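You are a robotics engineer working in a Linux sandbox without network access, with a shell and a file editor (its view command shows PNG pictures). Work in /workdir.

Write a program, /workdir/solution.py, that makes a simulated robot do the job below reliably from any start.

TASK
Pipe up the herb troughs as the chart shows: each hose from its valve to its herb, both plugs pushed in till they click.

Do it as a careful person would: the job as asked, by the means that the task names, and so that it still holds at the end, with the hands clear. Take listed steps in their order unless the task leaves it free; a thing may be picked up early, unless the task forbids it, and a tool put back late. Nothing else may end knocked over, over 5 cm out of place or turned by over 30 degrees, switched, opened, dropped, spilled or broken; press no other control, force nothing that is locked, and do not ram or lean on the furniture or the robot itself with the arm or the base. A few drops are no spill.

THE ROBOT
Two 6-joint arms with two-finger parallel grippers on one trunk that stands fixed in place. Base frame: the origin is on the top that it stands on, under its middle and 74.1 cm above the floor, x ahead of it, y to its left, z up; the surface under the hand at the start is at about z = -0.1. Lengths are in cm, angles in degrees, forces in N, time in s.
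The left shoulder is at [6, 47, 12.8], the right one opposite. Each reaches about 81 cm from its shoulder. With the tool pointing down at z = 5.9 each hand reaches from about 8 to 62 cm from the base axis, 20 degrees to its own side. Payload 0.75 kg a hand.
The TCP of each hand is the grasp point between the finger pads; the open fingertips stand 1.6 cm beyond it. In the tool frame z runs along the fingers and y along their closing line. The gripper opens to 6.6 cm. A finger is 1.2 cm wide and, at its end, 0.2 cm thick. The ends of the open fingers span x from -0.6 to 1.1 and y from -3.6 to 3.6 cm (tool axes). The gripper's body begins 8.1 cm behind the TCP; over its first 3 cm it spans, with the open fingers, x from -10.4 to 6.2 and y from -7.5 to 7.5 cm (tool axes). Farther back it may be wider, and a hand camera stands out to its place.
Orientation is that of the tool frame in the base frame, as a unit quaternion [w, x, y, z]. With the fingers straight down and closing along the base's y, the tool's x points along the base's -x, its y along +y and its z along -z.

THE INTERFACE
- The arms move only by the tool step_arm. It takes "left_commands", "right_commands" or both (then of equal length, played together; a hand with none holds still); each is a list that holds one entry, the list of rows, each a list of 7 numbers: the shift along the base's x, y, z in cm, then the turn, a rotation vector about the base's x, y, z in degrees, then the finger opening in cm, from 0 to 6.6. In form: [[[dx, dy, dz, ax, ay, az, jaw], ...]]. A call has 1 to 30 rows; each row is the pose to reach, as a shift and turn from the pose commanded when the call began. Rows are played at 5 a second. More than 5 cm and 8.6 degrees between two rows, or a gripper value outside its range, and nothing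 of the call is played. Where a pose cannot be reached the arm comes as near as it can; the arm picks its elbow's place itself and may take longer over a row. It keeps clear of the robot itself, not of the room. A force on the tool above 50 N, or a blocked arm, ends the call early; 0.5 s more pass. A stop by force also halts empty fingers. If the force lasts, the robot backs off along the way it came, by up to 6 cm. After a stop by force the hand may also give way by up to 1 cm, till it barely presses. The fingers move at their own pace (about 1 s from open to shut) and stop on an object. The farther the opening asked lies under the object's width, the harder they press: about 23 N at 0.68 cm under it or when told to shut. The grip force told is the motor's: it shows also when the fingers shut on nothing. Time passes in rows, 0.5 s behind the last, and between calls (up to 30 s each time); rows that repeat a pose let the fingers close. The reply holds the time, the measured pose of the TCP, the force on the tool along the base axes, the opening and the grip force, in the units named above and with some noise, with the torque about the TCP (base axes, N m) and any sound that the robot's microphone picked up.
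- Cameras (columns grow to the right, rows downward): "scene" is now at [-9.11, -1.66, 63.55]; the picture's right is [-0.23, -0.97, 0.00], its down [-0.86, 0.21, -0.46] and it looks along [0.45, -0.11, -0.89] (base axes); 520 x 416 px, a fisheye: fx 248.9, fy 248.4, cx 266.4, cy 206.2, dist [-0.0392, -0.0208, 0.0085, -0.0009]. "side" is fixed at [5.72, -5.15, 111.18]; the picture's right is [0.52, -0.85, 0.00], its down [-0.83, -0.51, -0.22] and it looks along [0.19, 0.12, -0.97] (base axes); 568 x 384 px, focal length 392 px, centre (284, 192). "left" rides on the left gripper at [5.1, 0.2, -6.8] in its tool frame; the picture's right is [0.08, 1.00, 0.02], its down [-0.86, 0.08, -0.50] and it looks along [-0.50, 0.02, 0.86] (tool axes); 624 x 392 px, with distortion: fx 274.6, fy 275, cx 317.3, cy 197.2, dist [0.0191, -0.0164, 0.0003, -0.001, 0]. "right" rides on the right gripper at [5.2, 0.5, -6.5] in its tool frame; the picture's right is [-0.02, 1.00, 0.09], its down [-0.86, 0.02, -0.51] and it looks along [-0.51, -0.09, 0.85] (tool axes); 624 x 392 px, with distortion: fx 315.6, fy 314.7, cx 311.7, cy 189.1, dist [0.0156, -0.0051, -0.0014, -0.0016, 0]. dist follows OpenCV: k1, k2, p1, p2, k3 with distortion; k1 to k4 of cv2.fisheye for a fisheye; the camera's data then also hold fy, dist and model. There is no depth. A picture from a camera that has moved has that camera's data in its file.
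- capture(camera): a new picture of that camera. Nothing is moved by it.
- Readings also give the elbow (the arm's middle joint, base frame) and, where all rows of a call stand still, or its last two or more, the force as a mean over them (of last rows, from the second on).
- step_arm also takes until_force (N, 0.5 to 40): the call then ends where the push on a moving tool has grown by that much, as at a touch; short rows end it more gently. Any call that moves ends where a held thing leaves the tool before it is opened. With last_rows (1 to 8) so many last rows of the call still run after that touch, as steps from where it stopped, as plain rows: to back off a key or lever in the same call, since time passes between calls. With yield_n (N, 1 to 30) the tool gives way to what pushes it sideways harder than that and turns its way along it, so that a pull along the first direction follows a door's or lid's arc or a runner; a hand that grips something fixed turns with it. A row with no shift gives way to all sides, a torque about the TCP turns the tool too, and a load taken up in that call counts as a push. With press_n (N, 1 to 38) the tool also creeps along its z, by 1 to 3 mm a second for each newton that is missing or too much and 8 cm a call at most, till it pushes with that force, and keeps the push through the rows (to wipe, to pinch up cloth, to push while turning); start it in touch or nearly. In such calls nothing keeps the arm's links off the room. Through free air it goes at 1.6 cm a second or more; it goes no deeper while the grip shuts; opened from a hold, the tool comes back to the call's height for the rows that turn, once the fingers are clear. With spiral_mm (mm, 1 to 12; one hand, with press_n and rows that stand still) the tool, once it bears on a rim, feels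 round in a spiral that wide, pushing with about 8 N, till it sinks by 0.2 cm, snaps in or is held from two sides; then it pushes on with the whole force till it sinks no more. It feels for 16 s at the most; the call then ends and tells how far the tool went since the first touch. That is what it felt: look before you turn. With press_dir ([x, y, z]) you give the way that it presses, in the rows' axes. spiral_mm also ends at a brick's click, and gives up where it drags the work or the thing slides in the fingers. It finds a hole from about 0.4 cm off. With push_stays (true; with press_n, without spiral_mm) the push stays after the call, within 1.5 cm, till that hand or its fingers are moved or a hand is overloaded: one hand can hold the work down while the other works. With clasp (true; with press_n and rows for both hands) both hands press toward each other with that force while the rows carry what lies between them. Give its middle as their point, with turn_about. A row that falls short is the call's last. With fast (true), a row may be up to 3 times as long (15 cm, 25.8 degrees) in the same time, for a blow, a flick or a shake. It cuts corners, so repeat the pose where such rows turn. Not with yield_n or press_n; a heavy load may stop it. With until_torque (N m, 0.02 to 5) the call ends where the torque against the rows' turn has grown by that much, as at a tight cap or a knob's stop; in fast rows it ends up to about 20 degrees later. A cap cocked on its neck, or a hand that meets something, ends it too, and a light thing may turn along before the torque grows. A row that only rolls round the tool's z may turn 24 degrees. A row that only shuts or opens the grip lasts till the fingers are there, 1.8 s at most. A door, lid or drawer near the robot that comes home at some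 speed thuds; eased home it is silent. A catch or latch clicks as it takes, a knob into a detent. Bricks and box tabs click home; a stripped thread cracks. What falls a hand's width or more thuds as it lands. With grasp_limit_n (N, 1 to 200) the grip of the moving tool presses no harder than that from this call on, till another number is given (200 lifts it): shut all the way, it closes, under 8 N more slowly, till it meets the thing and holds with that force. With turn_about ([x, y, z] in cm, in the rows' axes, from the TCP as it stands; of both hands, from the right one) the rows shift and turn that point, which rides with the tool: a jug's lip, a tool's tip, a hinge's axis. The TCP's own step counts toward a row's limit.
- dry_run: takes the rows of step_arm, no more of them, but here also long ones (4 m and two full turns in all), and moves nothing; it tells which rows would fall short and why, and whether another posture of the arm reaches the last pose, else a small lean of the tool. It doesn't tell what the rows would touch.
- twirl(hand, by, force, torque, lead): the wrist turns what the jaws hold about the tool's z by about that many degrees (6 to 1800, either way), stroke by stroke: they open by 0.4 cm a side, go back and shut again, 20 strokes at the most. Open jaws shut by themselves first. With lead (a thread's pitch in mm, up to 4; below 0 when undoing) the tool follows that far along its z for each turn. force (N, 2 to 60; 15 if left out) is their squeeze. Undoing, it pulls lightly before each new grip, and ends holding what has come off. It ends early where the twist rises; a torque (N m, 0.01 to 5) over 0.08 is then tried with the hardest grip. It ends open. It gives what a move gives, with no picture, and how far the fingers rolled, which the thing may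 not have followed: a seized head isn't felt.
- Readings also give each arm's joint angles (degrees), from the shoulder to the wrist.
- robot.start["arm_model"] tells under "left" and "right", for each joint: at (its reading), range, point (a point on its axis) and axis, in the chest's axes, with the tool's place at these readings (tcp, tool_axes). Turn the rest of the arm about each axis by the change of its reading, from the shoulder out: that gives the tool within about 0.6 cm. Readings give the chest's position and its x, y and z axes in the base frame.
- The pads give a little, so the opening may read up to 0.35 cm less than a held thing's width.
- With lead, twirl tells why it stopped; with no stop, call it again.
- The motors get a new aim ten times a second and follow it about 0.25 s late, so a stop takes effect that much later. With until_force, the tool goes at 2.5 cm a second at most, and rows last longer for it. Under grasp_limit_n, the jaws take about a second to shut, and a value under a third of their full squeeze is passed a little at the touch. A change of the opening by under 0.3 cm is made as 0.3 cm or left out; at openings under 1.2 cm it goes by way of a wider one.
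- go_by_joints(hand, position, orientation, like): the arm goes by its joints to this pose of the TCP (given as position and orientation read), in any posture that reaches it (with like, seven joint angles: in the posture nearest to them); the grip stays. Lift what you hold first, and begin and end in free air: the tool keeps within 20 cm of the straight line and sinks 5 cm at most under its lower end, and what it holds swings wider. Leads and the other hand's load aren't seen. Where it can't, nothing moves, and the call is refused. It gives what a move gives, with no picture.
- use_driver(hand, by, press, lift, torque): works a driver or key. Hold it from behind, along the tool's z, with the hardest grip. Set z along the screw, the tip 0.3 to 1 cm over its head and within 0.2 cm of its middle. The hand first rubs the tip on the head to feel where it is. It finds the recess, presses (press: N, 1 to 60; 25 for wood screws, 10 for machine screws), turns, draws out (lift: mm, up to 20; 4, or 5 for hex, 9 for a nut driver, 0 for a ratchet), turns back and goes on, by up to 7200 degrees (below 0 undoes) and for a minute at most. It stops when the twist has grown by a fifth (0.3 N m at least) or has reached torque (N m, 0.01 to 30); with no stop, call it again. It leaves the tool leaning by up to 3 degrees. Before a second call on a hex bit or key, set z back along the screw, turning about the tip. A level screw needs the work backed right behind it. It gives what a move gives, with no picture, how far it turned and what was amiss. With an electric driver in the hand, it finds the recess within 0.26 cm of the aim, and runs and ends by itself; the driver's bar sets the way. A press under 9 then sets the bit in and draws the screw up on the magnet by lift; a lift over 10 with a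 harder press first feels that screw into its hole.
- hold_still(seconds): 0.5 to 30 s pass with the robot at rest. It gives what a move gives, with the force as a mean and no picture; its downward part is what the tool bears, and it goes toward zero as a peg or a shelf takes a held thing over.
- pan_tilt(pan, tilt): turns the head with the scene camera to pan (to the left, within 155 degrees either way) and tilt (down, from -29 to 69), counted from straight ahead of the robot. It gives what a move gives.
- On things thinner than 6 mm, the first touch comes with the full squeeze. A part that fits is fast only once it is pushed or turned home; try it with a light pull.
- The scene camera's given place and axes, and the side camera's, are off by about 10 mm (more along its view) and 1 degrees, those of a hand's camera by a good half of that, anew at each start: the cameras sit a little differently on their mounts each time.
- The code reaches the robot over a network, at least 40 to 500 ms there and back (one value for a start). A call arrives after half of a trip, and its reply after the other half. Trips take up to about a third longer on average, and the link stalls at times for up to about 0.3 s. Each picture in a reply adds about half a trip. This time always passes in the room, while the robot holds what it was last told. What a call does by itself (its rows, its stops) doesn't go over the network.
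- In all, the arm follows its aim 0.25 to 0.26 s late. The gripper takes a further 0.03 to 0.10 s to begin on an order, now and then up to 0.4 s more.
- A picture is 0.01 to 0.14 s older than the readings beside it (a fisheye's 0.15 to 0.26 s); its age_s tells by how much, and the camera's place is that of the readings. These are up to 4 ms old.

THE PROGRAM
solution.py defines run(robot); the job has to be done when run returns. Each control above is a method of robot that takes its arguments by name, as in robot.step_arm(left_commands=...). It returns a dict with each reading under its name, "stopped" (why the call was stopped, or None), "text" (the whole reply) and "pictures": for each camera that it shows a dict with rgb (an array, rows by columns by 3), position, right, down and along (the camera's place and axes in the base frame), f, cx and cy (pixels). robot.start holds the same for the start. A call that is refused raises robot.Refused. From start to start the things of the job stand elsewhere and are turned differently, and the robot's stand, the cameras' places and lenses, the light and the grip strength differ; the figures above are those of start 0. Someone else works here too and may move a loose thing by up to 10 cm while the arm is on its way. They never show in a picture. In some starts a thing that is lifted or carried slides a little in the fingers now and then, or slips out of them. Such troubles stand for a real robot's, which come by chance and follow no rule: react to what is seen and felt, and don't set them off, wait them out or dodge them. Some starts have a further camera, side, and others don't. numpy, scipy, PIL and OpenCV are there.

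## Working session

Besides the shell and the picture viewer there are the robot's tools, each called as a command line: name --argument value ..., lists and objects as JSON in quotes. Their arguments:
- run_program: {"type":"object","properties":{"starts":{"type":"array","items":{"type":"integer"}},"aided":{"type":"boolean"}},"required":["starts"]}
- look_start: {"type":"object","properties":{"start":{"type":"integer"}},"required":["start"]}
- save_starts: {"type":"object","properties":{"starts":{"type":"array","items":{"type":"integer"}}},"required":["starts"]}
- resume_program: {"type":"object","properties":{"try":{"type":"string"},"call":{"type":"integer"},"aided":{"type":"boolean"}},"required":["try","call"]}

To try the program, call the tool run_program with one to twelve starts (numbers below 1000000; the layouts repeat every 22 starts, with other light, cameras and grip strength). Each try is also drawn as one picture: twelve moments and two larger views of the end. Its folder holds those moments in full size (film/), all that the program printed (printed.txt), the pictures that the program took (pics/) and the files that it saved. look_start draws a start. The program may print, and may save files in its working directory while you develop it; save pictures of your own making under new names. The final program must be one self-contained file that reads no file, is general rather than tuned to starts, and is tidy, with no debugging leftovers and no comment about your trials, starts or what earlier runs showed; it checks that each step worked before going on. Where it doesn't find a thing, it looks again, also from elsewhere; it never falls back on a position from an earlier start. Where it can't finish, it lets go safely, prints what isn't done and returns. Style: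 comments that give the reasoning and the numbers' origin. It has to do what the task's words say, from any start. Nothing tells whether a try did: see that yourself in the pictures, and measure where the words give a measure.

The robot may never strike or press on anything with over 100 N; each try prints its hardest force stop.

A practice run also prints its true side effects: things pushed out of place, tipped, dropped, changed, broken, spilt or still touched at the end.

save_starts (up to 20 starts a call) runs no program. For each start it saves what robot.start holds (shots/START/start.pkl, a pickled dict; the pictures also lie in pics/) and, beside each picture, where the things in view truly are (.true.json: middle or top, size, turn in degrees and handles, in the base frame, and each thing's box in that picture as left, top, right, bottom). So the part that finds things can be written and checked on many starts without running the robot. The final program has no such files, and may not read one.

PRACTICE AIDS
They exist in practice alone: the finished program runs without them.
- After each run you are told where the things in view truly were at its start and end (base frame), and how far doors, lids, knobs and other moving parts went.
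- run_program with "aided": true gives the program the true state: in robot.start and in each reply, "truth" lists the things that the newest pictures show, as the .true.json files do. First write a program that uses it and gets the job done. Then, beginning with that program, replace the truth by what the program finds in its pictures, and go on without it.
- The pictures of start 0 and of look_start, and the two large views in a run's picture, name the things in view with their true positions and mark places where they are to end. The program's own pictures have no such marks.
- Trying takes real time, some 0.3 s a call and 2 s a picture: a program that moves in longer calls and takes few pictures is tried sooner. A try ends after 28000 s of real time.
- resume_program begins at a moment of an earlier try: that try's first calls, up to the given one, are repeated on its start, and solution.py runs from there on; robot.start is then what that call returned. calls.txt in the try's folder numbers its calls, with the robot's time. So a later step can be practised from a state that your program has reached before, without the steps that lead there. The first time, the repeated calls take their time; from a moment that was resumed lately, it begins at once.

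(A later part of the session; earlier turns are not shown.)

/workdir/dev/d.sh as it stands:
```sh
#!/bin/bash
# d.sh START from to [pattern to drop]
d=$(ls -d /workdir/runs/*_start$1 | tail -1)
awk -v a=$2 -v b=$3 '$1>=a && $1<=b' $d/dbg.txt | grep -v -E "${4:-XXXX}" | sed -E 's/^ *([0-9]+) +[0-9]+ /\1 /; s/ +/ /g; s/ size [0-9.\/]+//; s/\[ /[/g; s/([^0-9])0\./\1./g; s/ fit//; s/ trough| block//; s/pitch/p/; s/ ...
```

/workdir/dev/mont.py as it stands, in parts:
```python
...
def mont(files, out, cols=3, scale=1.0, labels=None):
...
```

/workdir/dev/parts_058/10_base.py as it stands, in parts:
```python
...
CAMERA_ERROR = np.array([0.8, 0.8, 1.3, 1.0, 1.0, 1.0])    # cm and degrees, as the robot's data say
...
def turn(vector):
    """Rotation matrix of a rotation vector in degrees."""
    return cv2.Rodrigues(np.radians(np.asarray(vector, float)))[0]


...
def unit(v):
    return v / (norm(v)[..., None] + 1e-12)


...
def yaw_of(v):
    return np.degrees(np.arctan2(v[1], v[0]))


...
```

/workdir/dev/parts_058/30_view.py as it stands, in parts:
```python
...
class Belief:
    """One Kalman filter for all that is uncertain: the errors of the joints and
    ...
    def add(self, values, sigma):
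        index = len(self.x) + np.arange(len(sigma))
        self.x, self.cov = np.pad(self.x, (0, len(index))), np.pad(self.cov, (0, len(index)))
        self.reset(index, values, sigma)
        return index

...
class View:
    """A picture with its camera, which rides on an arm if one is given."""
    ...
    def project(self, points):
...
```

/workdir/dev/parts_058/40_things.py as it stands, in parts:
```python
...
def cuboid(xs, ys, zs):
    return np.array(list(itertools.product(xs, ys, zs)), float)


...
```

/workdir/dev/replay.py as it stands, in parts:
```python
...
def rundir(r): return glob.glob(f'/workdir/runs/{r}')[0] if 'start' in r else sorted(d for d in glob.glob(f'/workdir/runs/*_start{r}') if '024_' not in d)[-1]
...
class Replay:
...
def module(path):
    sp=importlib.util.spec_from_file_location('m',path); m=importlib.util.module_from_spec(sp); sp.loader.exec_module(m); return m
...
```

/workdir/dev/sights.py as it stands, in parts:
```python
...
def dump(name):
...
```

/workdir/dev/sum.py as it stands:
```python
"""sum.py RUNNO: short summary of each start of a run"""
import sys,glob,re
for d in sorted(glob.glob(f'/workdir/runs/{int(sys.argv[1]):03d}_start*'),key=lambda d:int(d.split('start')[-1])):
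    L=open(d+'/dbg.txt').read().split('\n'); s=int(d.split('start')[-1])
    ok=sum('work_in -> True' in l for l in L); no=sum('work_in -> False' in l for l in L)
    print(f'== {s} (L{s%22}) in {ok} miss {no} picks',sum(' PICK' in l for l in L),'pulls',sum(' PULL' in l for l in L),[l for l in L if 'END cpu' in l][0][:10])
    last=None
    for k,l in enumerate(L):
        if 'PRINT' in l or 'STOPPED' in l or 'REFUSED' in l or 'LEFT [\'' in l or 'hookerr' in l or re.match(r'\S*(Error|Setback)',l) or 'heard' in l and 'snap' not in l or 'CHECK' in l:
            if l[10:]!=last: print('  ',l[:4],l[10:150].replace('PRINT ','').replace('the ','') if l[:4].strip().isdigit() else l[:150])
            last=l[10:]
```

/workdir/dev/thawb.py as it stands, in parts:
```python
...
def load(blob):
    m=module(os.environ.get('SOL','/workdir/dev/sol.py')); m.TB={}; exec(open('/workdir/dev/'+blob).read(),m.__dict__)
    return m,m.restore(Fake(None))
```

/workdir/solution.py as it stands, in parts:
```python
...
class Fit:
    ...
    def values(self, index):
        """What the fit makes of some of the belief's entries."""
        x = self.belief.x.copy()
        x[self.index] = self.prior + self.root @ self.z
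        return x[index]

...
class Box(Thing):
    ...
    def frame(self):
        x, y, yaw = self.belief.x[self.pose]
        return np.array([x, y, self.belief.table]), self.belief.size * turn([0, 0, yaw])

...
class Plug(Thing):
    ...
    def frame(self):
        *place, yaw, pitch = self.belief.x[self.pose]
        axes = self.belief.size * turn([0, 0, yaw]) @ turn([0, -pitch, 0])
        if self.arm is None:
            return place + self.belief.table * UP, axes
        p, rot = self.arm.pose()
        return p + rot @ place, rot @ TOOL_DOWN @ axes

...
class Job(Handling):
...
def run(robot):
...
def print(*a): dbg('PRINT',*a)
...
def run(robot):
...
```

```bash
cd /workdir; python3 dev/sum.py 058 | grep -v "CHECK draw" | cut -c1-200
```

```text
== 155 (L1) in 10 miss 0 picks 11 pulls 2  769  1503
    769  All hoses are connected.
== 157 (L3) in 10 miss 0 picks 11 pulls 3  799  1708
    154  orange plug at valve block: fingers do not get round plug
    799  All hoses are connected.
== 158 (L4) in 15 miss 3 picks 20 pulls 2 1451  3040
    115  orange plug at long trough: socket cannot be reached with this grip
    389  orange plug at long trough: plug has slid in fingers
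    400  orange plug at long trough: right arm fell short of a pose
    477   CONNECT white plug at long trough 0.00 CHECK reseat
    507   CONNECT white plug at long trough 0.00 CHECK reseat
    532   CONNECT white plug at long trough 0.00 CHECK reseat
    772  STOPPED stopped in row 22 (right hand): arm was blocked (hand on something outside); commanded pose is now measured one
    772  yellow plug at long trough: right arm stopped in row 22 (right hand): arm was blocked (hand on something outside); th
    775  yellow plug at long trough: plug is stuck short of click
    778   CONNECT yellow plug at long trough 7.59 CHECK reseat
    780  CHECK depth yellow plug at long trough 0.45
    833   CONNECT yellow plug at long trough 7.59 CHECK reseat
    864   CONNECT yellow plug at long trough 7.59 CHECK reseat
    889   CONNECT yellow plug at long trough 7.59 CHECK reseat
   Runt RuntimeError: call cap
== 159 (L5) in 11 miss 0 picks 11 pulls 2  750  1392
    351   CONNECT white plug at valve block -3.81 CHECK reseat
    396  CHECK shift [0. 0. 0.] [ 2.26  3.12 -8.24] right -1.00 15
    422  CHECK shifted [0.04 0.09 4.81] 
    750  All hoses are connected.
== 160 (L6) in 9 miss 12 picks 16 pulls 4 1321  2526
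    210  yellow plug at long trough: plug does not go in
    450  CHECK shift [0.  3.5 0. ] [-0.01  3.48 -0.12] right -1.00 25
    473  CHECK shifted [-0.63  0.34  1.09] 
   1108  yellow plug at long trough: plug does not go in
   1150  yellow plug at long trough: socket is not where it was
   1217  yellow plug at long trough: plug sits badly in fingers
   1267  yellow plug at long trough: another hose has got between fingers
   1321  Not done: yellow plug at long trough
== 161 (L7) in 10 miss 0 picks 11 pulls 1  769  1350
    769  All hoses are connected.
== 162 (L8) in 10 miss 0 picks 10 pulls 2  710  1492
    710  All hoses are connected.
== 163 (L9) in 10 miss 0 picks 11 pulls 2  787  1685
    787  All hoses are connected.
== 167 (L13) in 10 miss 0 picks 10 pulls 1  765  1505
    765  All hoses are connected.
== 171 (L17) in 10 miss 1 picks 12 pulls 5 1021  1976
     48  CHECK shift [ 0.  -3.5 17. ] [ 0.  -3.5 17. ] right -1.00 25
     75  CHECK shifted [ 0.49 -0.22 -5.16] 
    139  orange plug at valve block: socket cannot be reached with this grip
    198  white plug at valve block: plug sits badly in fingers
    967  CHECK shift [-0. -0.  0.] [  0.17   3.81 -18.36] right -1.00 25
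    993  CHECK shifted [0.26 0.85 3.58] 
   1021  All hoses are connected.
== 173 (L19) in 10 miss 1 picks 10 pulls 3  947  1757
     50  CHECK shift [ -3.5   3.5 -34. ] [ -3.5   3.5 -34. ] left 1.00 25
     76  CHECK shifted [ 0.09 -0.43  3.79] 
    889  CHECK shift [-0.  0. -0.] [ 2.86 -4.27 38.69] left 1.00 25
    919  CHECK shifted [ 0.6  -0.8   1.55] 
    947  All hoses are connected.
== 175 (L21) in 10 miss 0 picks 11 pulls 2  759  1339
    624  blue plug at short trough: plug's hose is caught
    759  All hoses are connected.
```

```bash
cd /workdir; dev/d.sh 160 100 212 "moveerr|fit p[0-9]* Plug" | cut -c1-170 | head -130
```

```text
100 p38 valve ok .87/68 z.5 
100 sight [.81 . .03] 
100 twist 22 d.0 2.00
101 heard snap
103 p39 valve ok .93/71 z.6 
103 sight [.93 -. .01] 
103 work_in -> True
109 CANDS p40 yl(43,-4,-10) rs(44,39,10) bv(32,6,-20) rv(41,24,10) bs(33,17,20) wl(40,-17,30) wv(32,-8,50) ol(31,-30,90) ov(23,-29,90)
109 FETCH the yellow plug at the long [42.56 -4.34 . ]
111 WAY yellow p41 [. . 1.5 . ]
111 PICK right yellow [42.15 -4.26 .81 354.02 .66] .00 0 28
122 shut 1.32
122 gripped 1.32 [.15 . 1.09 . -28.43]
125 CONNECT the yellow plug at the long 7.59 [7.34 30. -2.3 2. ]
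135 p47 long ok .78/32 z.7 
135 sight [-2.52 -.09 1.94] 
137 p48 long ok .86/36 z.9 
137 sight [-1.9 .22 -.13] 
139 p49 long ok .85/39 z.4 
139 sight [-1.3 -.03 -.22] 
141 p50 long ok .75/32 z.4 
141 sight [-.72 -.04 -.11] 
142 work_in roll 30
143 p51 long ok .71/35 z.4 
143 sight [-.1 -.05 -.1 ] 
143 twist 8 d.0 2.00
146 p52 long ok .69/36 z.2 
146 sight [.12 -.05 -.01] 
146 twist -22 d.0 2.00
149 p53 long ok .85/34 z1.1 
149 sight [.15 .52 -.01] 
150 p54 long ok .77/35 z.2 
150 sight [.15 .56 .01] 
150 twist 22 d.0 -2.50
153 p55 long ok .68/34 z1.2 
153 sight [-.59 .02 -.11] 
154 work_in -> False
156 p56 long ok .84/37 z.5 
156 sight [-1.78 .03 .18] 
158 p57 long ok .78/36 z.2 
158 sight [-1.34 -.06 .04] 
160 p58 long ok .70/33 z.3 
160 sight [-.69 -.09 .05] 
161 work_in roll 30
162 p59 long ok .69/36 z.2 
162 sight [-.2 -.08 .07] 
162 twist 8 d.0 2.00
165 p60 long ok .69/36 z.2 
165 sight [.09 -.03 .03] 
165 twist -8 d.1 2.00
168 p61 long ok .69/36 z.3 
168 sight [.17 -.05 .03] 
168 twist 22 d.1 2.00
171 p62 long ok .71/34 z.5 
171 sight [.25 -.04 .04] 
171 twist -22 d.2 2.00
174 p63 long ok .69/35 z.4 
174 sight [.25 -.03 .04] 
174 twist 22 d.3 2.50
177 p64 long ok .88/34 z1.3 
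177 sight [.39 .61 .04] 
178 p65 long ok .82/33 z.2 
178 sight [.39 .63 .05] 
178 twist 22 d.0 -2.50
181 p66 long ok .82/34 z.3 
181 sight [.28 .62 .04] 
181 twist 22 d.0 -2.50
184 p67 long ok .78/36 z.3 
184 sight [.1 .66 .04] 
185 work_in -> False
187 p68 long ok .59/39 z.6 
187 sight [-1.8 -.05 -.08] 
189 p69 long ok .55/38 z.6 
189 sight [-1.21 -.1 -.11] 
191 p70 long ok .62/37 z1.0 
191 sight [-.74 -.02 -.13] 
192 work_in roll 30
193 p71 long ok .69/36 z.5 
193 sight [-.27 -.04 -.18] 
193 twist 8 d.0 2.00
196 p72 long ok .64/39 z.6 
196 sight [-.25 -.13 -.11] 
196 twist -8 d.0 2.50
199 p73 long ok .76/33 z.3 
199 sight [-.3 .02 -.07] 
199 twist 22 d.0 3.00
202 p74 long ok .69/36 z.4 
202 sight [-.35 -.1 -.15] 
202 twist -22 d.0 3.50
205 p75 long ok .76/34 z.4 
205 sight [-.36 .04 -.03] 
205 twist 22 d.0 4.00
208 p76 long ok .72/36 z.6 
208 sight [-.37 -.12 -.03] 
209 p77 long ok .67/36 z.1 
209 sight [-.38 -.13 -.03] 
210 work_in -> False
210 PRINT the yellow plug at the long: the plug does not go in
210 LAY DOWN
```

```bash
cd /workdir; python3 dev/replay.py 160 47 50 52 53 63 64
```

```text
(no output)
```

View /workdir/view/a.png

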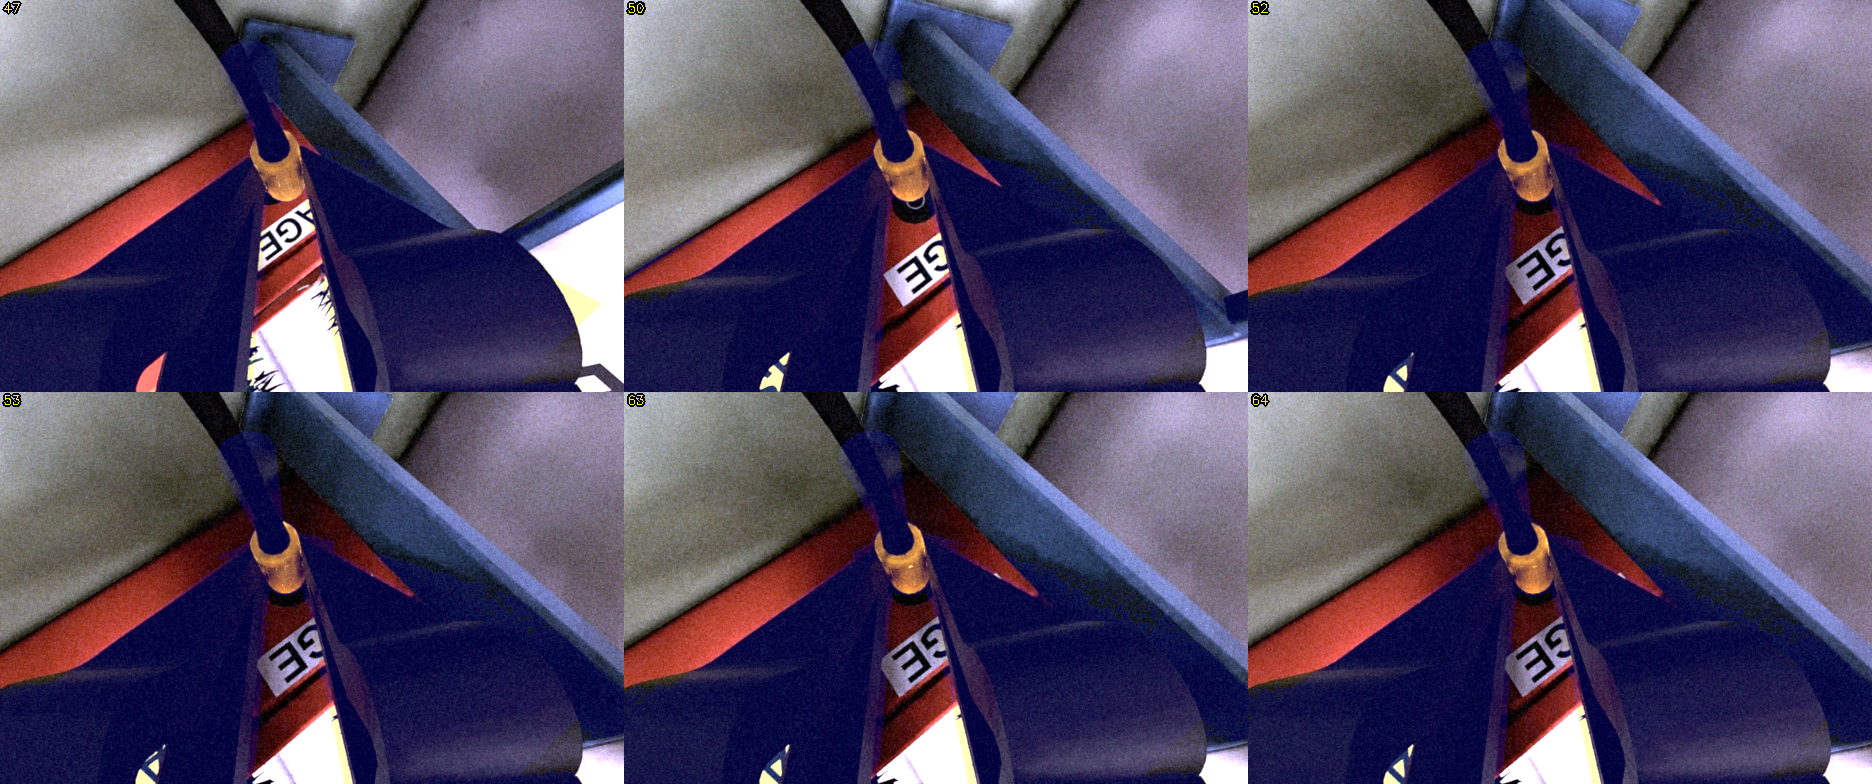

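```bash
cd /workdir; sed -n '/^class Thing/,$p' parts/30_view.py; sed -n '/^class Box/,/^class Plug/p' parts/40_things.py | sed -n '/def edges/,/def read_labels/p'
```

```text
class Thing:
    """Something whose pose is learnt from its outlines in a picture. A subclass
    gives colour, index (its entries in the belief), frame() and edges()."""

    def world(self, points):
        origin, axes = self.frame()
        return origin + np.asarray(points, float) @ axes.T

    def outline(self, view, feature, corners, count, sign=1, beside=(), before=()):
        """Edge points round a convex part, as rows of place (3), outward normal in
        the picture (2) and feature. The feature falls outward if sign is 1.
        Only points are kept that show beside, or before, the other parts given."""
        corners = np.asarray(corners, float)
        uv = view.project(self.world(corners)).astype(np.float32)
        ring = cv2.convexHull(uv, returnPoints=False).ravel()
        starts, sides = corners[ring], corners[np.roll(ring, -1)] - corners[ring]
        rays = unit(self.world(starts) - view.p)
        swept = np.r_[0, np.cumsum(norm(np.roll(rays, -1, axis=0) - rays))]
        at = np.interp((np.arange(count) + 0.5) / count * swept[-1], swept, np.arange(len(swept)))
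        k = at.astype(int)
        points = starts[k] + sides[k] * (at - k)[:, None]
        uv = view.project(self.world(points))
        normals = unit(view.project(self.world(points + 0.01 * unit(sides[k]))) - uv)[:, ::-1] * [sign, -sign]
        shown = np.ones(count, bool)
        for part in beside:
            shown &= pixels_at(view.fill(self.world(part), 1), uv) < 0.5
        for part in before:
            shown &= pixels_at(view.fill(self.world(part)), uv) > 0.5
        return np.c_[points, normals, np.full(count, feature)][shown]

    def features(self, view):
        """The tint and darkness images, scaled so that a proper edge is a step of 1,
        unless that would make edges of the grain in deep shade."""
        own = view.masks[self.colour] & (~view.hidden | self.in_front)
        expected = own & view.fill(self.world(self.edges(view)[:, :3]))
        own = expected if expected.sum() > 60 else own
        if own.sum() < 20:
            return None
        tint = view.rgb @ np.float32(TINTS[self.colour])
        grain = np.median(abs(view.grey - blur(view.grey, 1.5))[own])
        return np.array([tint / max(np.median(tint[own]), 0.02),
                         -view.grey / max(np.median(view.grey[own]), 15 * grain)])

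    def follow(self, view, drift, jump, met):
        """Measures the thing again. Mostly it has only drifted; that it has jumped is
        believed only if this fits clearly better. Tells whether it was made out."""
        view.belief.loosen(self.pose, drift)
        fit, steady = best_fit(view, self), view.belief.cov.copy()
        if fit.met < 0.8:
            view.belief.loosen(self.pose, jump)
            jumped = best_fit(view, self)
            if jumped.met > fit.met + 0.08 and jumped.worth > fit.worth + 3:
                fit = jumped
            else:
                view.belief.cov = steady
        return fit.accept(met, 5)


class Fit:
    """Moves a thing and the camera, within what the belief allows, until the
    thing's outlines lie on the picture's edges. The unknowns z are counted in
    the belief's standard deviations."""

    def __init__(self, view, thing, seed=0):
        self.view, self.thing, self.belief = view, thing, view.belief
        self.index = np.r_[view.index, thing.index].astype(int)
        self.prior = self.belief.x[self.index].copy()
        self.root = np.linalg.cholesky(self.belief.cov[np.ix_(self.index, self.index)])
        self.z = np.zeros(len(self.index))
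        ahead = (thing.frame()[0] - view.p) @ view.rot[:, 2] > 2
        self.features = thing.features(view) if ahead else None
        self.clear = ~view.hidden | thing.in_front
        self.met = self.seen = 0.0
        if self.features is not None:
            # Print has dark edges too, so the colour leads the first rounds; in
            # every other search it does not, as a highlight can shift its edge.
            self.search(np.random.default_rng(seed), lead=0 if seed % 2 else 3)
            self.refine()
            self.suppose(0 * self.z)

    def suppose(self, z):
        self.belief.x[self.index] = self.prior + self.root @ z
        self.view.place()

    def linearise(self):
        """The edge points, their pixels, and how these move with z."""
        def pixels(z):
            self.suppose(z)
            return self.view.project(self.thing.world(edges[:, :3]))

        self.suppose(self.z)
        edges = self.thing.edges(self.view)
        moved = np.stack([pixels(self.z + 1e-3 * e) for e in np.eye(len(self.z))], axis=-1)
        uv = pixels(self.z)
        return edges, uv, (moved - uv[..., None]) / 1e-3

    def search(self, rng, lead):
        """Random search that narrows round by round (cross-entropy method). It
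        scores poses on edge maps that are smeared as wide as the poses scatter."""
        near = self.clear & widen(self.view.masks[self.thing.colour], 7)
        slopes = [np.dstack(np.gradient(blur(image, 1.0))[::-1] * near) for image in self.features]
        slopes = [np.clip(np.dstack([-slope, slope]) - 0.04, 0, 0.25) for slope in slopes]
        ways, scatter = None, 2.0 * np.eye(6)
        for step in range(16):
            edges, uv, jac = self.linearise()
            inside = (abs(uv / self.view.centre - 1) < 1.1).all(axis=1)
            if inside.sum() < 8:
                return
            edges, uv, jac = edges[inside], uv[inside], jac[inside]
            if ways is None:    # a rigid thing's picture can change in six ways only
                ways = np.linalg.svd(jac.reshape(-1, len(self.z)), full_matrices=False)[2][:6]
            trials = rng.multivariate_normal(np.zeros(6), scatter, 1500)
            shifts = np.moveaxis(jac @ ways.T @ trials.T, -1, 0)
            spread = np.median(norm(shifts[:100]))
            if spread < 1.5:
                return
            width = 1 + 2 * int(np.clip(0.35 * spread, 1, 25))
            facing = np.maximum(np.c_[edges[:, 3:5], -edges[:, 3:5]], 0)
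            score = -0.1 * norm(self.z + trials @ ways) ** 2
            for feature in np.unique(edges[:, 5]).astype(int)[:1 + (step >= lead)]:
                own = edges[:, 5] == feature
                smeared = width * cv2.blur(cv2.blur(slopes[feature], (width, width)), (width, width))
                hits = np.einsum("tnk,nk->tn", pixels_at(smeared, (uv + shifts)[:, own]), facing[own])
                score += np.minimum(hits, 0.7).sum(axis=1)
            best = trials[np.argsort(-score)[:50]]
            self.z += best[:20].mean(axis=0) @ ways
            scatter = 1.3 * np.cov(best.T)

    def refine(self):
        """Gauss-Newton steps towards the steepest fall across each edge point."""
        for reach in (5, 3, 2):
            edges, uv, jac = self.linearise()
            if len(edges) < 8:
                return
            normals = edges[:, 3:5]
            offsets = np.arange(-reach - 2, reach + 2.01, 0.5)
            track = uv[:, None] + offsets[:, None] * normals[:, None]
            visible = pixels_at(self.clear, track).min(axis=1) > 0.99
            track[..., 1] += edges[:, 5:] * len(self.clear)     # the feature images lie below one another
            # Three tracks side by side even out the grain.
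            aside = (normals[:, ::-1] * [1, -1])[:, None]
            profile = np.mean([pixels_at(np.vstack(self.features), track + k * aside) for k in (-1, 0, 1)], axis=0)
            fall = -2 * ndimage.gaussian_filter1d(profile, 1.4, axis=1, order=1)
            k = 3 + (fall * np.exp(-0.5 * (offsets / reach) ** 2))[:, 3:-3].argmax(axis=1)
            low, peak, high = (fall[np.arange(len(k)), k + d] for d in (-1, 0, 1))
            gap = offsets[k] + 0.5 * np.clip(0.5 * (high - low) / np.maximum(2 * peak - low - high, 1e-6), -1, 1)
            # A sharp unit step falls by about 0.35 a pixel; grain by under 0.03.
            trust = np.clip((peak - 0.03) / 0.09, 0, 1) * visible
            # An edge is good to half a pixel, and the models to half a millimetre.
            slack = np.hypot(0.5, 0.04 * self.view.f[0] / norm(self.thing.world(edges[:, :3]) - self.view.p))
            jac = np.einsum("ni,nij->nj", normals, jac)
            for _ in range(4):
                # Neighbouring points share their errors, so each counts a quarter.
                weight = 0.25 * trust / slack ** 2 / (1 + (2 * gap / (reach * slack)) ** 2)
                self.information = jac.T @ (jac * weight[:, None]) + np.eye(len(self.z))
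                step = np.linalg.solve(self.information, jac.T @ (weight * gap) - self.z)
                self.z += step
                gap = gap - jac @ step
        self.seen = visible.sum()
        self.met = ((abs(gap) < 1.5 * slack) & (trust > 0.3)).sum() / max(self.seen, 1)

    @property
    def worth(self):
        """The edge points met, less a toll for straining the belief."""
        return self.met * self.seen - 0.3 * self.z @ self.z

    def values(self, index):
        """What the fit makes of some of the belief's entries."""
        x = self.belief.x.copy()
        x[self.index] = self.prior + self.root @ self.z
        return x[index]

    def accept(self, met=0.5, seen=15):
        """Lets the belief learn from the fit, if that share of that many points was met."""
        if self.met < met or self.seen < seen:
            return False
        gain = np.linalg.solve(self.root, self.belief.cov[self.index]).T
        self.belief.x += gain @ self.z
        self.belief.cov -= gain @ (np.eye(len(self.z)) - np.linalg.inv(self.information)) @ gain.T
        self.belief.cov = (self.belief.cov + self.belief.cov.T) / 2
        self.view.place()
        return True


def best_fit(view, thing):
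    """Fits the thing, searching anew while the fit is poor."""
    fits = [Fit(view, thing)]
    while len(fits) < 4 and fits[-1].met < 0.8:
        fits.append(Fit(view, thing, len(fits)))
    return max(fits, key=lambda fit: fit.worth)


def learn(view, thing, met=0.6, seen=15):
    """Tells whether the thing was found; if so, the belief has learnt from it."""
    return best_fit(view, thing).accept(met, seen)


    def edges(self, view):
        edges = [self.outline(view, TINT, self.body, 70)]
        # The scene camera shows no finer detail, and none shows from behind the face.
        if view.arm is None or (view.p - self.frame()[0]) @ heading(self.yaw) > -FACE:
            return edges[0]
        for y in self.sockets:
            if y not in self.filled:
                edges.append(self.outline(view, DARK, circle(-FACE, HOLE_R, y, SOCKET_Z), 12))
            if y not in self.filled and self.is_trough:
                edges.append(self.outline(view, TINT, circle(-FACE, DISC_R, y, SOCKET_Z), 20, -1))
            if self.is_trough:
                label = cuboid([-FACE], y + LABEL_HALF[0] * SIGNS, LABEL_Z + LABEL_HALF[1] * SIGNS)
                edges.append(self.outline(view, TINT, label, 24, -1))
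        if len(self.marks):
            points, inward = self.marks[:, :3], self.marks[:, 3:]
            normals = unit(view.project(self.world(points + 0.01 * inward)) - view.project(self.world(points)))
            edges.append(np.c_[points, normals, np.full(len(points), DARK)])
        edges = np.vstack(edges)
        sight_lines = np.linspace(view.p, self.world(edges[:, :3]), 25)
        return edges[~np.any([box.contains(sight_lines) for box in self.others], axis=(0, 1))]

    def contains(self, points):
        origin, axes = self.frame()
        local = (points - origin) @ np.linalg.inv(axes).T
        return ((local > self.body.min(axis=0)) & (local < self.body.max(axis=0))).all(axis=-1)

    def locate(self, view, allowed):
        """Looks for the box among the allowed pixels of a scene picture, unless it
        still shows best where it was. Tells whether it was found."""
        stayed = Fit(view, self).met
        if stayed > 0.8:
            return True
        patches = blobs(widen(view.masks[self.colour] & allowed, 2), 300)[:2]
        before, sigma, guesses = (self.belief.x.copy(), self.belief.cov.copy()), [2.5, 2.5, 14], []
        for pixels, yaw in itertools.product(patches, range(-75, 76, 25)):
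            place = view.on_level(pixels, self.belief.table + 5).mean(axis=0)
            self.belief.reset(self.pose, [*(place - self.body[:, 0].mean() * heading(yaw))[:2], yaw], sigma)
            fit = Fit(view, self)
            if abs(fit.values(self.pose)[2]) < 88:      # from afar its back looks like its front
                guesses.append((fit.met, *fit.values(self.pose)))
        if guesses and max(guesses)[0] > stayed + 0.1:
            self.belief.reset(self.pose, max(guesses)[1:], sigma)
            if learn(view, self):
                return True
        self.belief.x, self.belief.cov = before
        return stayed > 0.6

    def read_labels(self, view):
```

```bash
cd /workdir/dev; cat > o_post.py <<'E'
import sys; sys.path.insert(0,'/workdir/dev')
from replay import *
import os
out=[]
for a in sys.argv[1:]:
    r,ps=a.split(':'); ps=list(map(int,ps.split(','))); d=rundir(r); m=module(d+'/solution.py'); J=[]; init=m.Job.__init__
    def i2(s,r,init=init,J=J): J.append(s); init(s,r)
    m.Job.__init__=i2; got={}
    def ov(fit):
        if m.SPY.pic in ps:
            j=J[0]; v=fit.view; o,ax=j.chart.frame(); e=[e for e in R.log if e.get('o',{}).get('pic')==m.SPY.pic][0]; p={k:x for k,x in list(e['o']['pictures'].values())[0].items() if k!='rgb'}
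            got[m.SPY.pic]=dict(name=f'{r}:{m.SPY.pic}',file=R.files[m.SPY.pic-1],pic=p,p=v.p.copy(),rot=v.rot.copy(),o=o,ax=ax,table=j.belief.table,size=j.belief.size)
    m.OV=ov; R=Replay(d,max(ps))
    try: m.run(R)
    except Done: pass
    out+=got.values()
pickle.dump(out,open('post.pkl','wb'))
for g in out: print(g['name'],g['o'].round(1),g['p'].round(1),round(g['table'],2),round(g['size'],3))
mont([np.uint8(255*(cv2.imread(g['file'])/255.)**.7) for g in out],'/workdir/view/a.png',3,0.9,[g['name'] for g in out])
E
python3 o_post.py 160:6,7,8,12,13,14,15,16,47; python3 - <<'E'
import json,glob
for f in sorted(glob.glob('/workdir/shots/6/pics/*scene*.true.json')+glob.glob('/workdir/shots/6/*scene*.true.json')):
    T=json.load(open(f)); T=T if isinstance(T,list) else T.get('things',T)
    for t in T:
        if 'hose' not in str(t.get('name')): print(t)
E
```

```text
160:6 [61.4  0.1 11.8] [31.4 36.7 22.4] -0.71 1.027
160:7 [61.4  0.1 11.7] [34.5 32.4 16.1] -0.75 1.027
160:8 [61.3  0.1 11.6] [38.  33.1 19.9] -0.83 1.027
160:12 [61.6  0.2 11.6] [35.9 -9.2 22.1] -0.82 1.027
160:13 [61.5  0.1 11.6] [ 42.4 -10.7  16.2] -0.81 1.027
160:14 [61.5  0.1 11.7] [ 41.9 -13.   19.2] -0.79 1.027
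160:15 [61.5  0.1 11.7] [25.7  2.4 22.4] -0.77 1.026
160:16 [61.5  0.1 11.6] [29.6  0.3 16. ] -0.79 1.026
160:47 [61.6  0.  11.6] [ 51.4 -10.6  10.3] -0.78 1.025
{'name': 'short herb trough', 'centre': [55.4, 23.8, 5.7], 'size': [17.6, 9.7, 12.9], 'yaw': -115.0, 'tilt': 0, 'foot_top_z': [-0.7, 12.2], 'box': [156, 171, 214, 212]}
```

View /workdir/view/a.png

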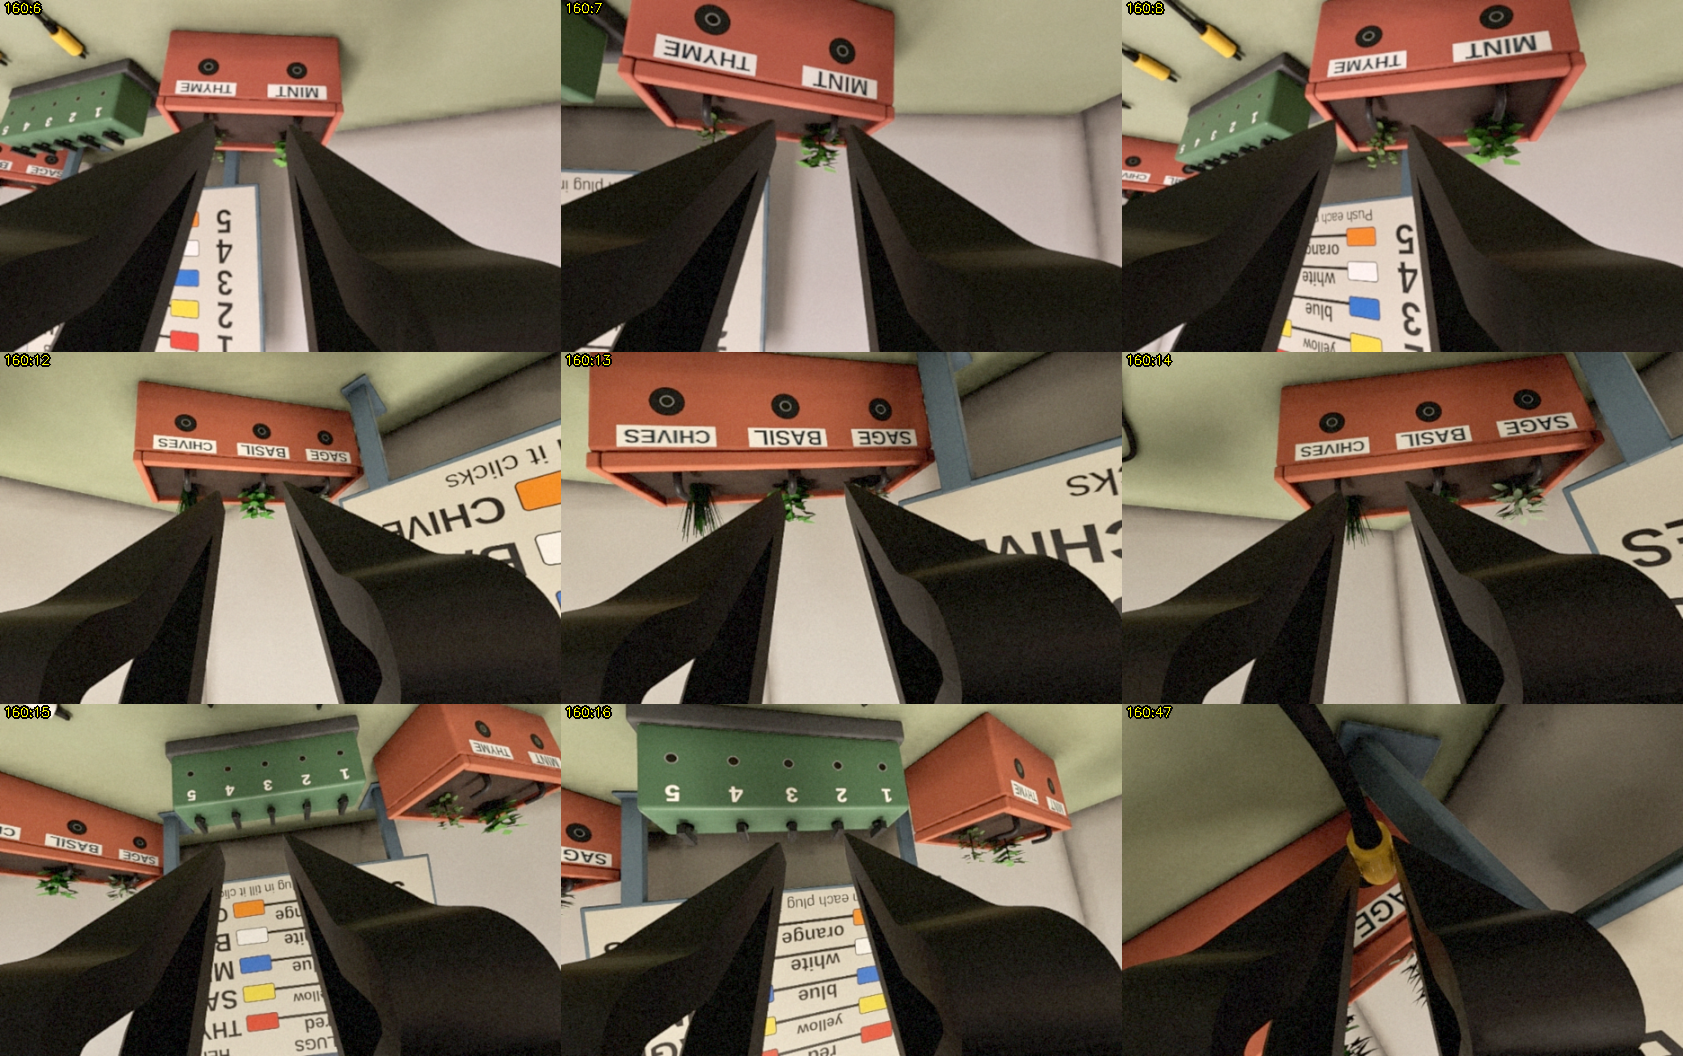

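```bash
cd /workdir/dev; sed -n '/^class View/,/^class Thing/p' ../parts/30_view.py | head -110; cat > o_post2.py <<'E'
import sys; sys.path.insert(0,'/workdir/dev')
from replay import *; from sol import *
G=pickle.load(open('post.pkl','rb')); X=eval(sys.argv[1]); Y=eval(sys.argv[2]); ims=[]; names=[]
for g in G:
    if len(sys.argv)>3 and g['name'].split(':')[1] not in sys.argv[3:]: continue
    b=Belief(); p=dict(g['pic']); raw=cv2.imread(g['file']); p['rgb']=raw[...,::-1].copy(); v=View(p,b,b.add(0,CAMERA_ERROR)); v.p,v.rot=g['p'],g['rot']
    im=np.uint8(255*(raw/255.)**.55); lv=turn([0,0,yaw_of(g['ax'][:,0])])
    def line(P,c):
        P=np.linspace(*P,20); P=P[unit(P-v.p)@v.rot[:,2]>.5]
        if len(P)>1: cv2.polylines(im,[np.int32(16*v.project(P))],False,c,1,cv2.LINE_AA,4)
    for s in (1,-1):
        C=g['o']+cuboid(X,np.array(Y)*s,[-12.4,0])@lv.T
        for i in range(8):
            for k in (1,2,4):
                if not i&k: line([C[i],C[i|k]],(0,255,255))
    line(g['o']+cuboid([0],[-21.45,21.45],[0])@g['ax'].T,(0,255,0))
    for s in(1,-1): line(g['o']+cuboid([0],[21.45*s],[0,30])@g['ax'].T,(0,255,0))
    ims.append(im); names.append(g['name'])
mont(ims,'/workdir/view/a.png',min(3,len(ims)) if len(ims)!=4 else 2,1.0,names)
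E
python3 o_post2.py 1.5,3.0 15.5,18 12 13 16 47
```

```text
class View:
    """A picture with its camera, which rides on an arm if one is given."""

    def __init__(self, picture, belief, mount, arm=None):
        self.belief, self.mount, self.arm = belief, mount, arm
        self.index = np.r_[mount, arm.offsets, arm.wander] if arm else mount
        self.given = arm.camera if arm else camera_pose(picture)
        self.f = np.array([picture["f"], picture.get("fy", picture["f"])], float)
        self.centre = np.array([picture["cx"], picture["cy"]], float)
        self.dist = np.array(picture.get("dist", np.zeros(5)), float)
        self.fisheye = picture.get("model") == "fisheye"
        self.place()
        raw = np.asarray(picture["rgb"], np.float32)
        self.table_colour = self.find_table_colour(raw)
        self.rgb = raw / self.table_colour      # this takes out exposure and colour cast
        self.grey = self.rgb.mean(axis=2)
        self.masks = colour_masks(blur(self.rgb, 0.5 if self.fisheye else 1.0))
        self.hidden = np.zeros(self.grey.shape, bool)       # where the robot hides the room

    def find_table_colour(self, raw):
        """The table is what most of the pale pixels show that look steeply down."""
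        uv = np.mgrid[4:raw.shape[1]:8, 4:raw.shape[0]:8].reshape(2, -1).T
        rgb, rays = raw[uv[:, 1], uv[:, 0]], self.rays(uv)
        table = (rays[:, 2] < -0.6) & ((rays[:, 0] > 0.2) | bool(self.arm))
        known = self.arm and self.arm.table_colour
        if known is None:
            table &= (rgb.min(axis=1) > 0.4 * rgb.max(axis=1)) & (rgb.max(axis=1) > 50) & (rgb[:, 0] > 0.75 * rgb[:, 1])
            return np.median(rgb[table] if table.any() else rgb, axis=0)
        # Close up little of it shows, and that in the hand's shadow, about half as bright.
        share = rgb / known
        table &= share.min(axis=1) > np.maximum(0.72 * share.max(axis=1), 0.3)
        return np.median(rgb[table], axis=0) if table.sum() > 100 else 0.45 * known

    def place(self):
        """Puts the camera where the belief has it; rot's columns are right, down and along."""
        (p, rot), error = self.given, self.belief.x[self.mount]
        hand, axes = self.arm.pose() if self.arm else (np.zeros(3), np.eye(3))
        self.p, self.rot = hand + axes @ (p + rot @ error[:3]), axes @ rot @ turn(error[3:])

    def project(self, points):
        c = (np.asarray(points, float) - self.p) @ self.rot
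        xy = c[..., :2] / np.maximum(c[..., 2:], 0.1)
        r2, k = (xy ** 2).sum(axis=-1, keepdims=True), self.dist
        if self.fisheye:
            r = np.sqrt(r2) + 1e-9
            t = np.arctan(r)
            xy = xy * t * (1 + k[0] * t ** 2 + k[1] * t ** 4 + k[2] * t ** 6 + k[3] * t ** 8) / r
        else:
            r2 = np.minimum(r2, 3.0)    # beyond the picture the polynomial would fold back
            shear = np.clip(xy, -2, 2) @ k[[3, 2]]
            xy = xy * (1 + k[0] * r2 + k[1] * r2 ** 2 + k[4] * r2 ** 3 + 2 * shear[..., None]) + r2 * k[[3, 2]]
        return xy * self.f + self.centre

    def rays(self, pixels):
        matrix = np.array([[self.f[0], 0, self.centre[0]], [0, self.f[1], self.centre[1]], [0, 0, 1]])
        undistort = cv2.fisheye.undistortPoints if self.fisheye else cv2.undistortPoints
        xy = undistort(np.array(pixels, float).reshape(-1, 1, 2), matrix, self.dist).reshape(-1, 2)
        return unit(np.c_[xy, np.ones(len(xy))] @ self.rot.T)

    def on_level(self, pixels, z):
        rays = self.rays(pixels)
        return self.p + rays * ((z - self.p[2]) / np.minimum(rays[:, 2:], -1e-3))

    def sample(self, image, points):
        return pixels_at(image, self.project(points))

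    def fill(self, points, grow=0):
        """Mask of the points' convex hull in the picture."""
        mask = np.zeros(self.grey.shape, np.uint8)
        corners = np.clip(self.project(points), -20000, 20000).round().astype(np.int32)
        cv2.fillConvexPoly(mask, cv2.convexHull(corners), 1)
        return widen(mask, grow)


def pixels_at(image, uv):
    """The image at subpixel places, zero outside it."""
    image, uv = np.asarray(image, np.float32), np.asarray(uv, np.float32)
    rows = uv.reshape(uv.shape[0] if uv.ndim > 2 else 1, -1, 2)
    return cv2.remap(image, rows, None, cv2.INTER_LINEAR).reshape(uv.shape[:-1] + image.shape[2:])


def widen(mask, by):
    disc = cv2.getStructuringElement(cv2.MORPH_ELLIPSE, (2 * by + 1, 2 * by + 1))
    return cv2.dilate(mask.astype(np.uint8), disc) > 0


def blur(image, sigma):
    return cv2.GaussianBlur(np.asarray(image, np.float32), (0, 0), sigma)


def blobs(mask, least):
    """The pixels (column, row) of each patch of a mask, the largest first."""
    labels = cv2.connectedComponents(mask.astype(np.uint8))[1]
    areas = np.bincount(labels.ravel())
    return [np.argwhere(labels == k)[:, ::-1] for k in np.argsort(-areas) if k and areas[k] >= least]


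def colour_masks(rgb):
    """Sorts pixels by colour, the table being (1, 1, 1). The limits lie in the
    gaps between the parts' clusters of hue and saturation."""
    hue, saturation, value = np.moveaxis(cv2.cvtColor(rgb, cv2.COLOR_RGB2HSV), -1, 0)
    hue = (hue + 60) % 360 - 60
    strong = (saturation > 0.42) & (value > 0.16)
    warm = strong & (hue > -22) & (hue < 33)
    red = rgb[..., 1] < 0.36 * rgb[..., 0]
    return {"red": warm & (red | (hue < 6)),
            "orange": warm & ~red & (hue >= 6),
            "yellow": strong & (hue >= 33) & (hue < 65),
            "blue": strong & (hue > 205) & (hue < 240) & (saturation > 0.5),
            "white": (saturation < 0.42) & (rgb[..., 2] > 0.45) & (rgb[..., 2] > 0.9 * value),
```

View /workdir/view/a.png

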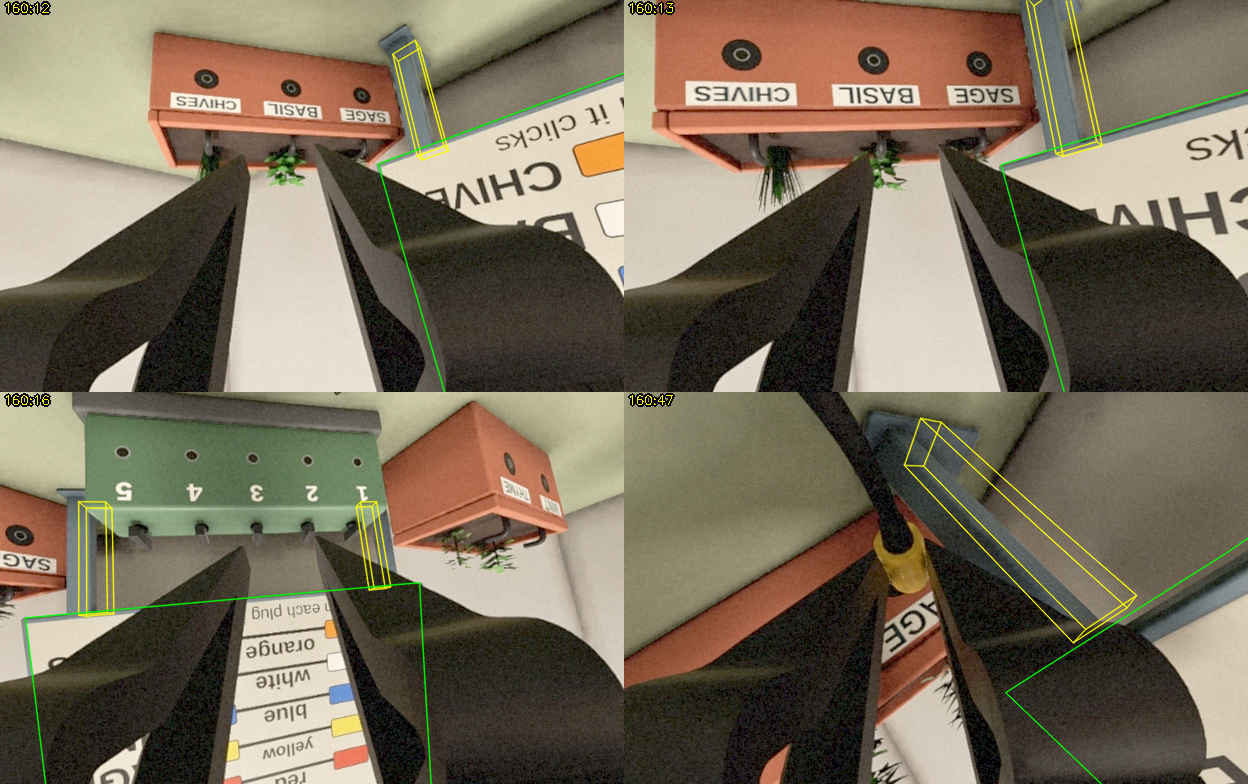

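```bash
cd /workdir/dev; python3 o_post.py 160:12,13,16,47 173:9,10,15,16 171:9,10,15,16 175:12,13,15,16 >/dev/null; python3 o_post2.py 0.2,1.2 16.3,18.9 12 16 47 10
```

```text
(no output)
```

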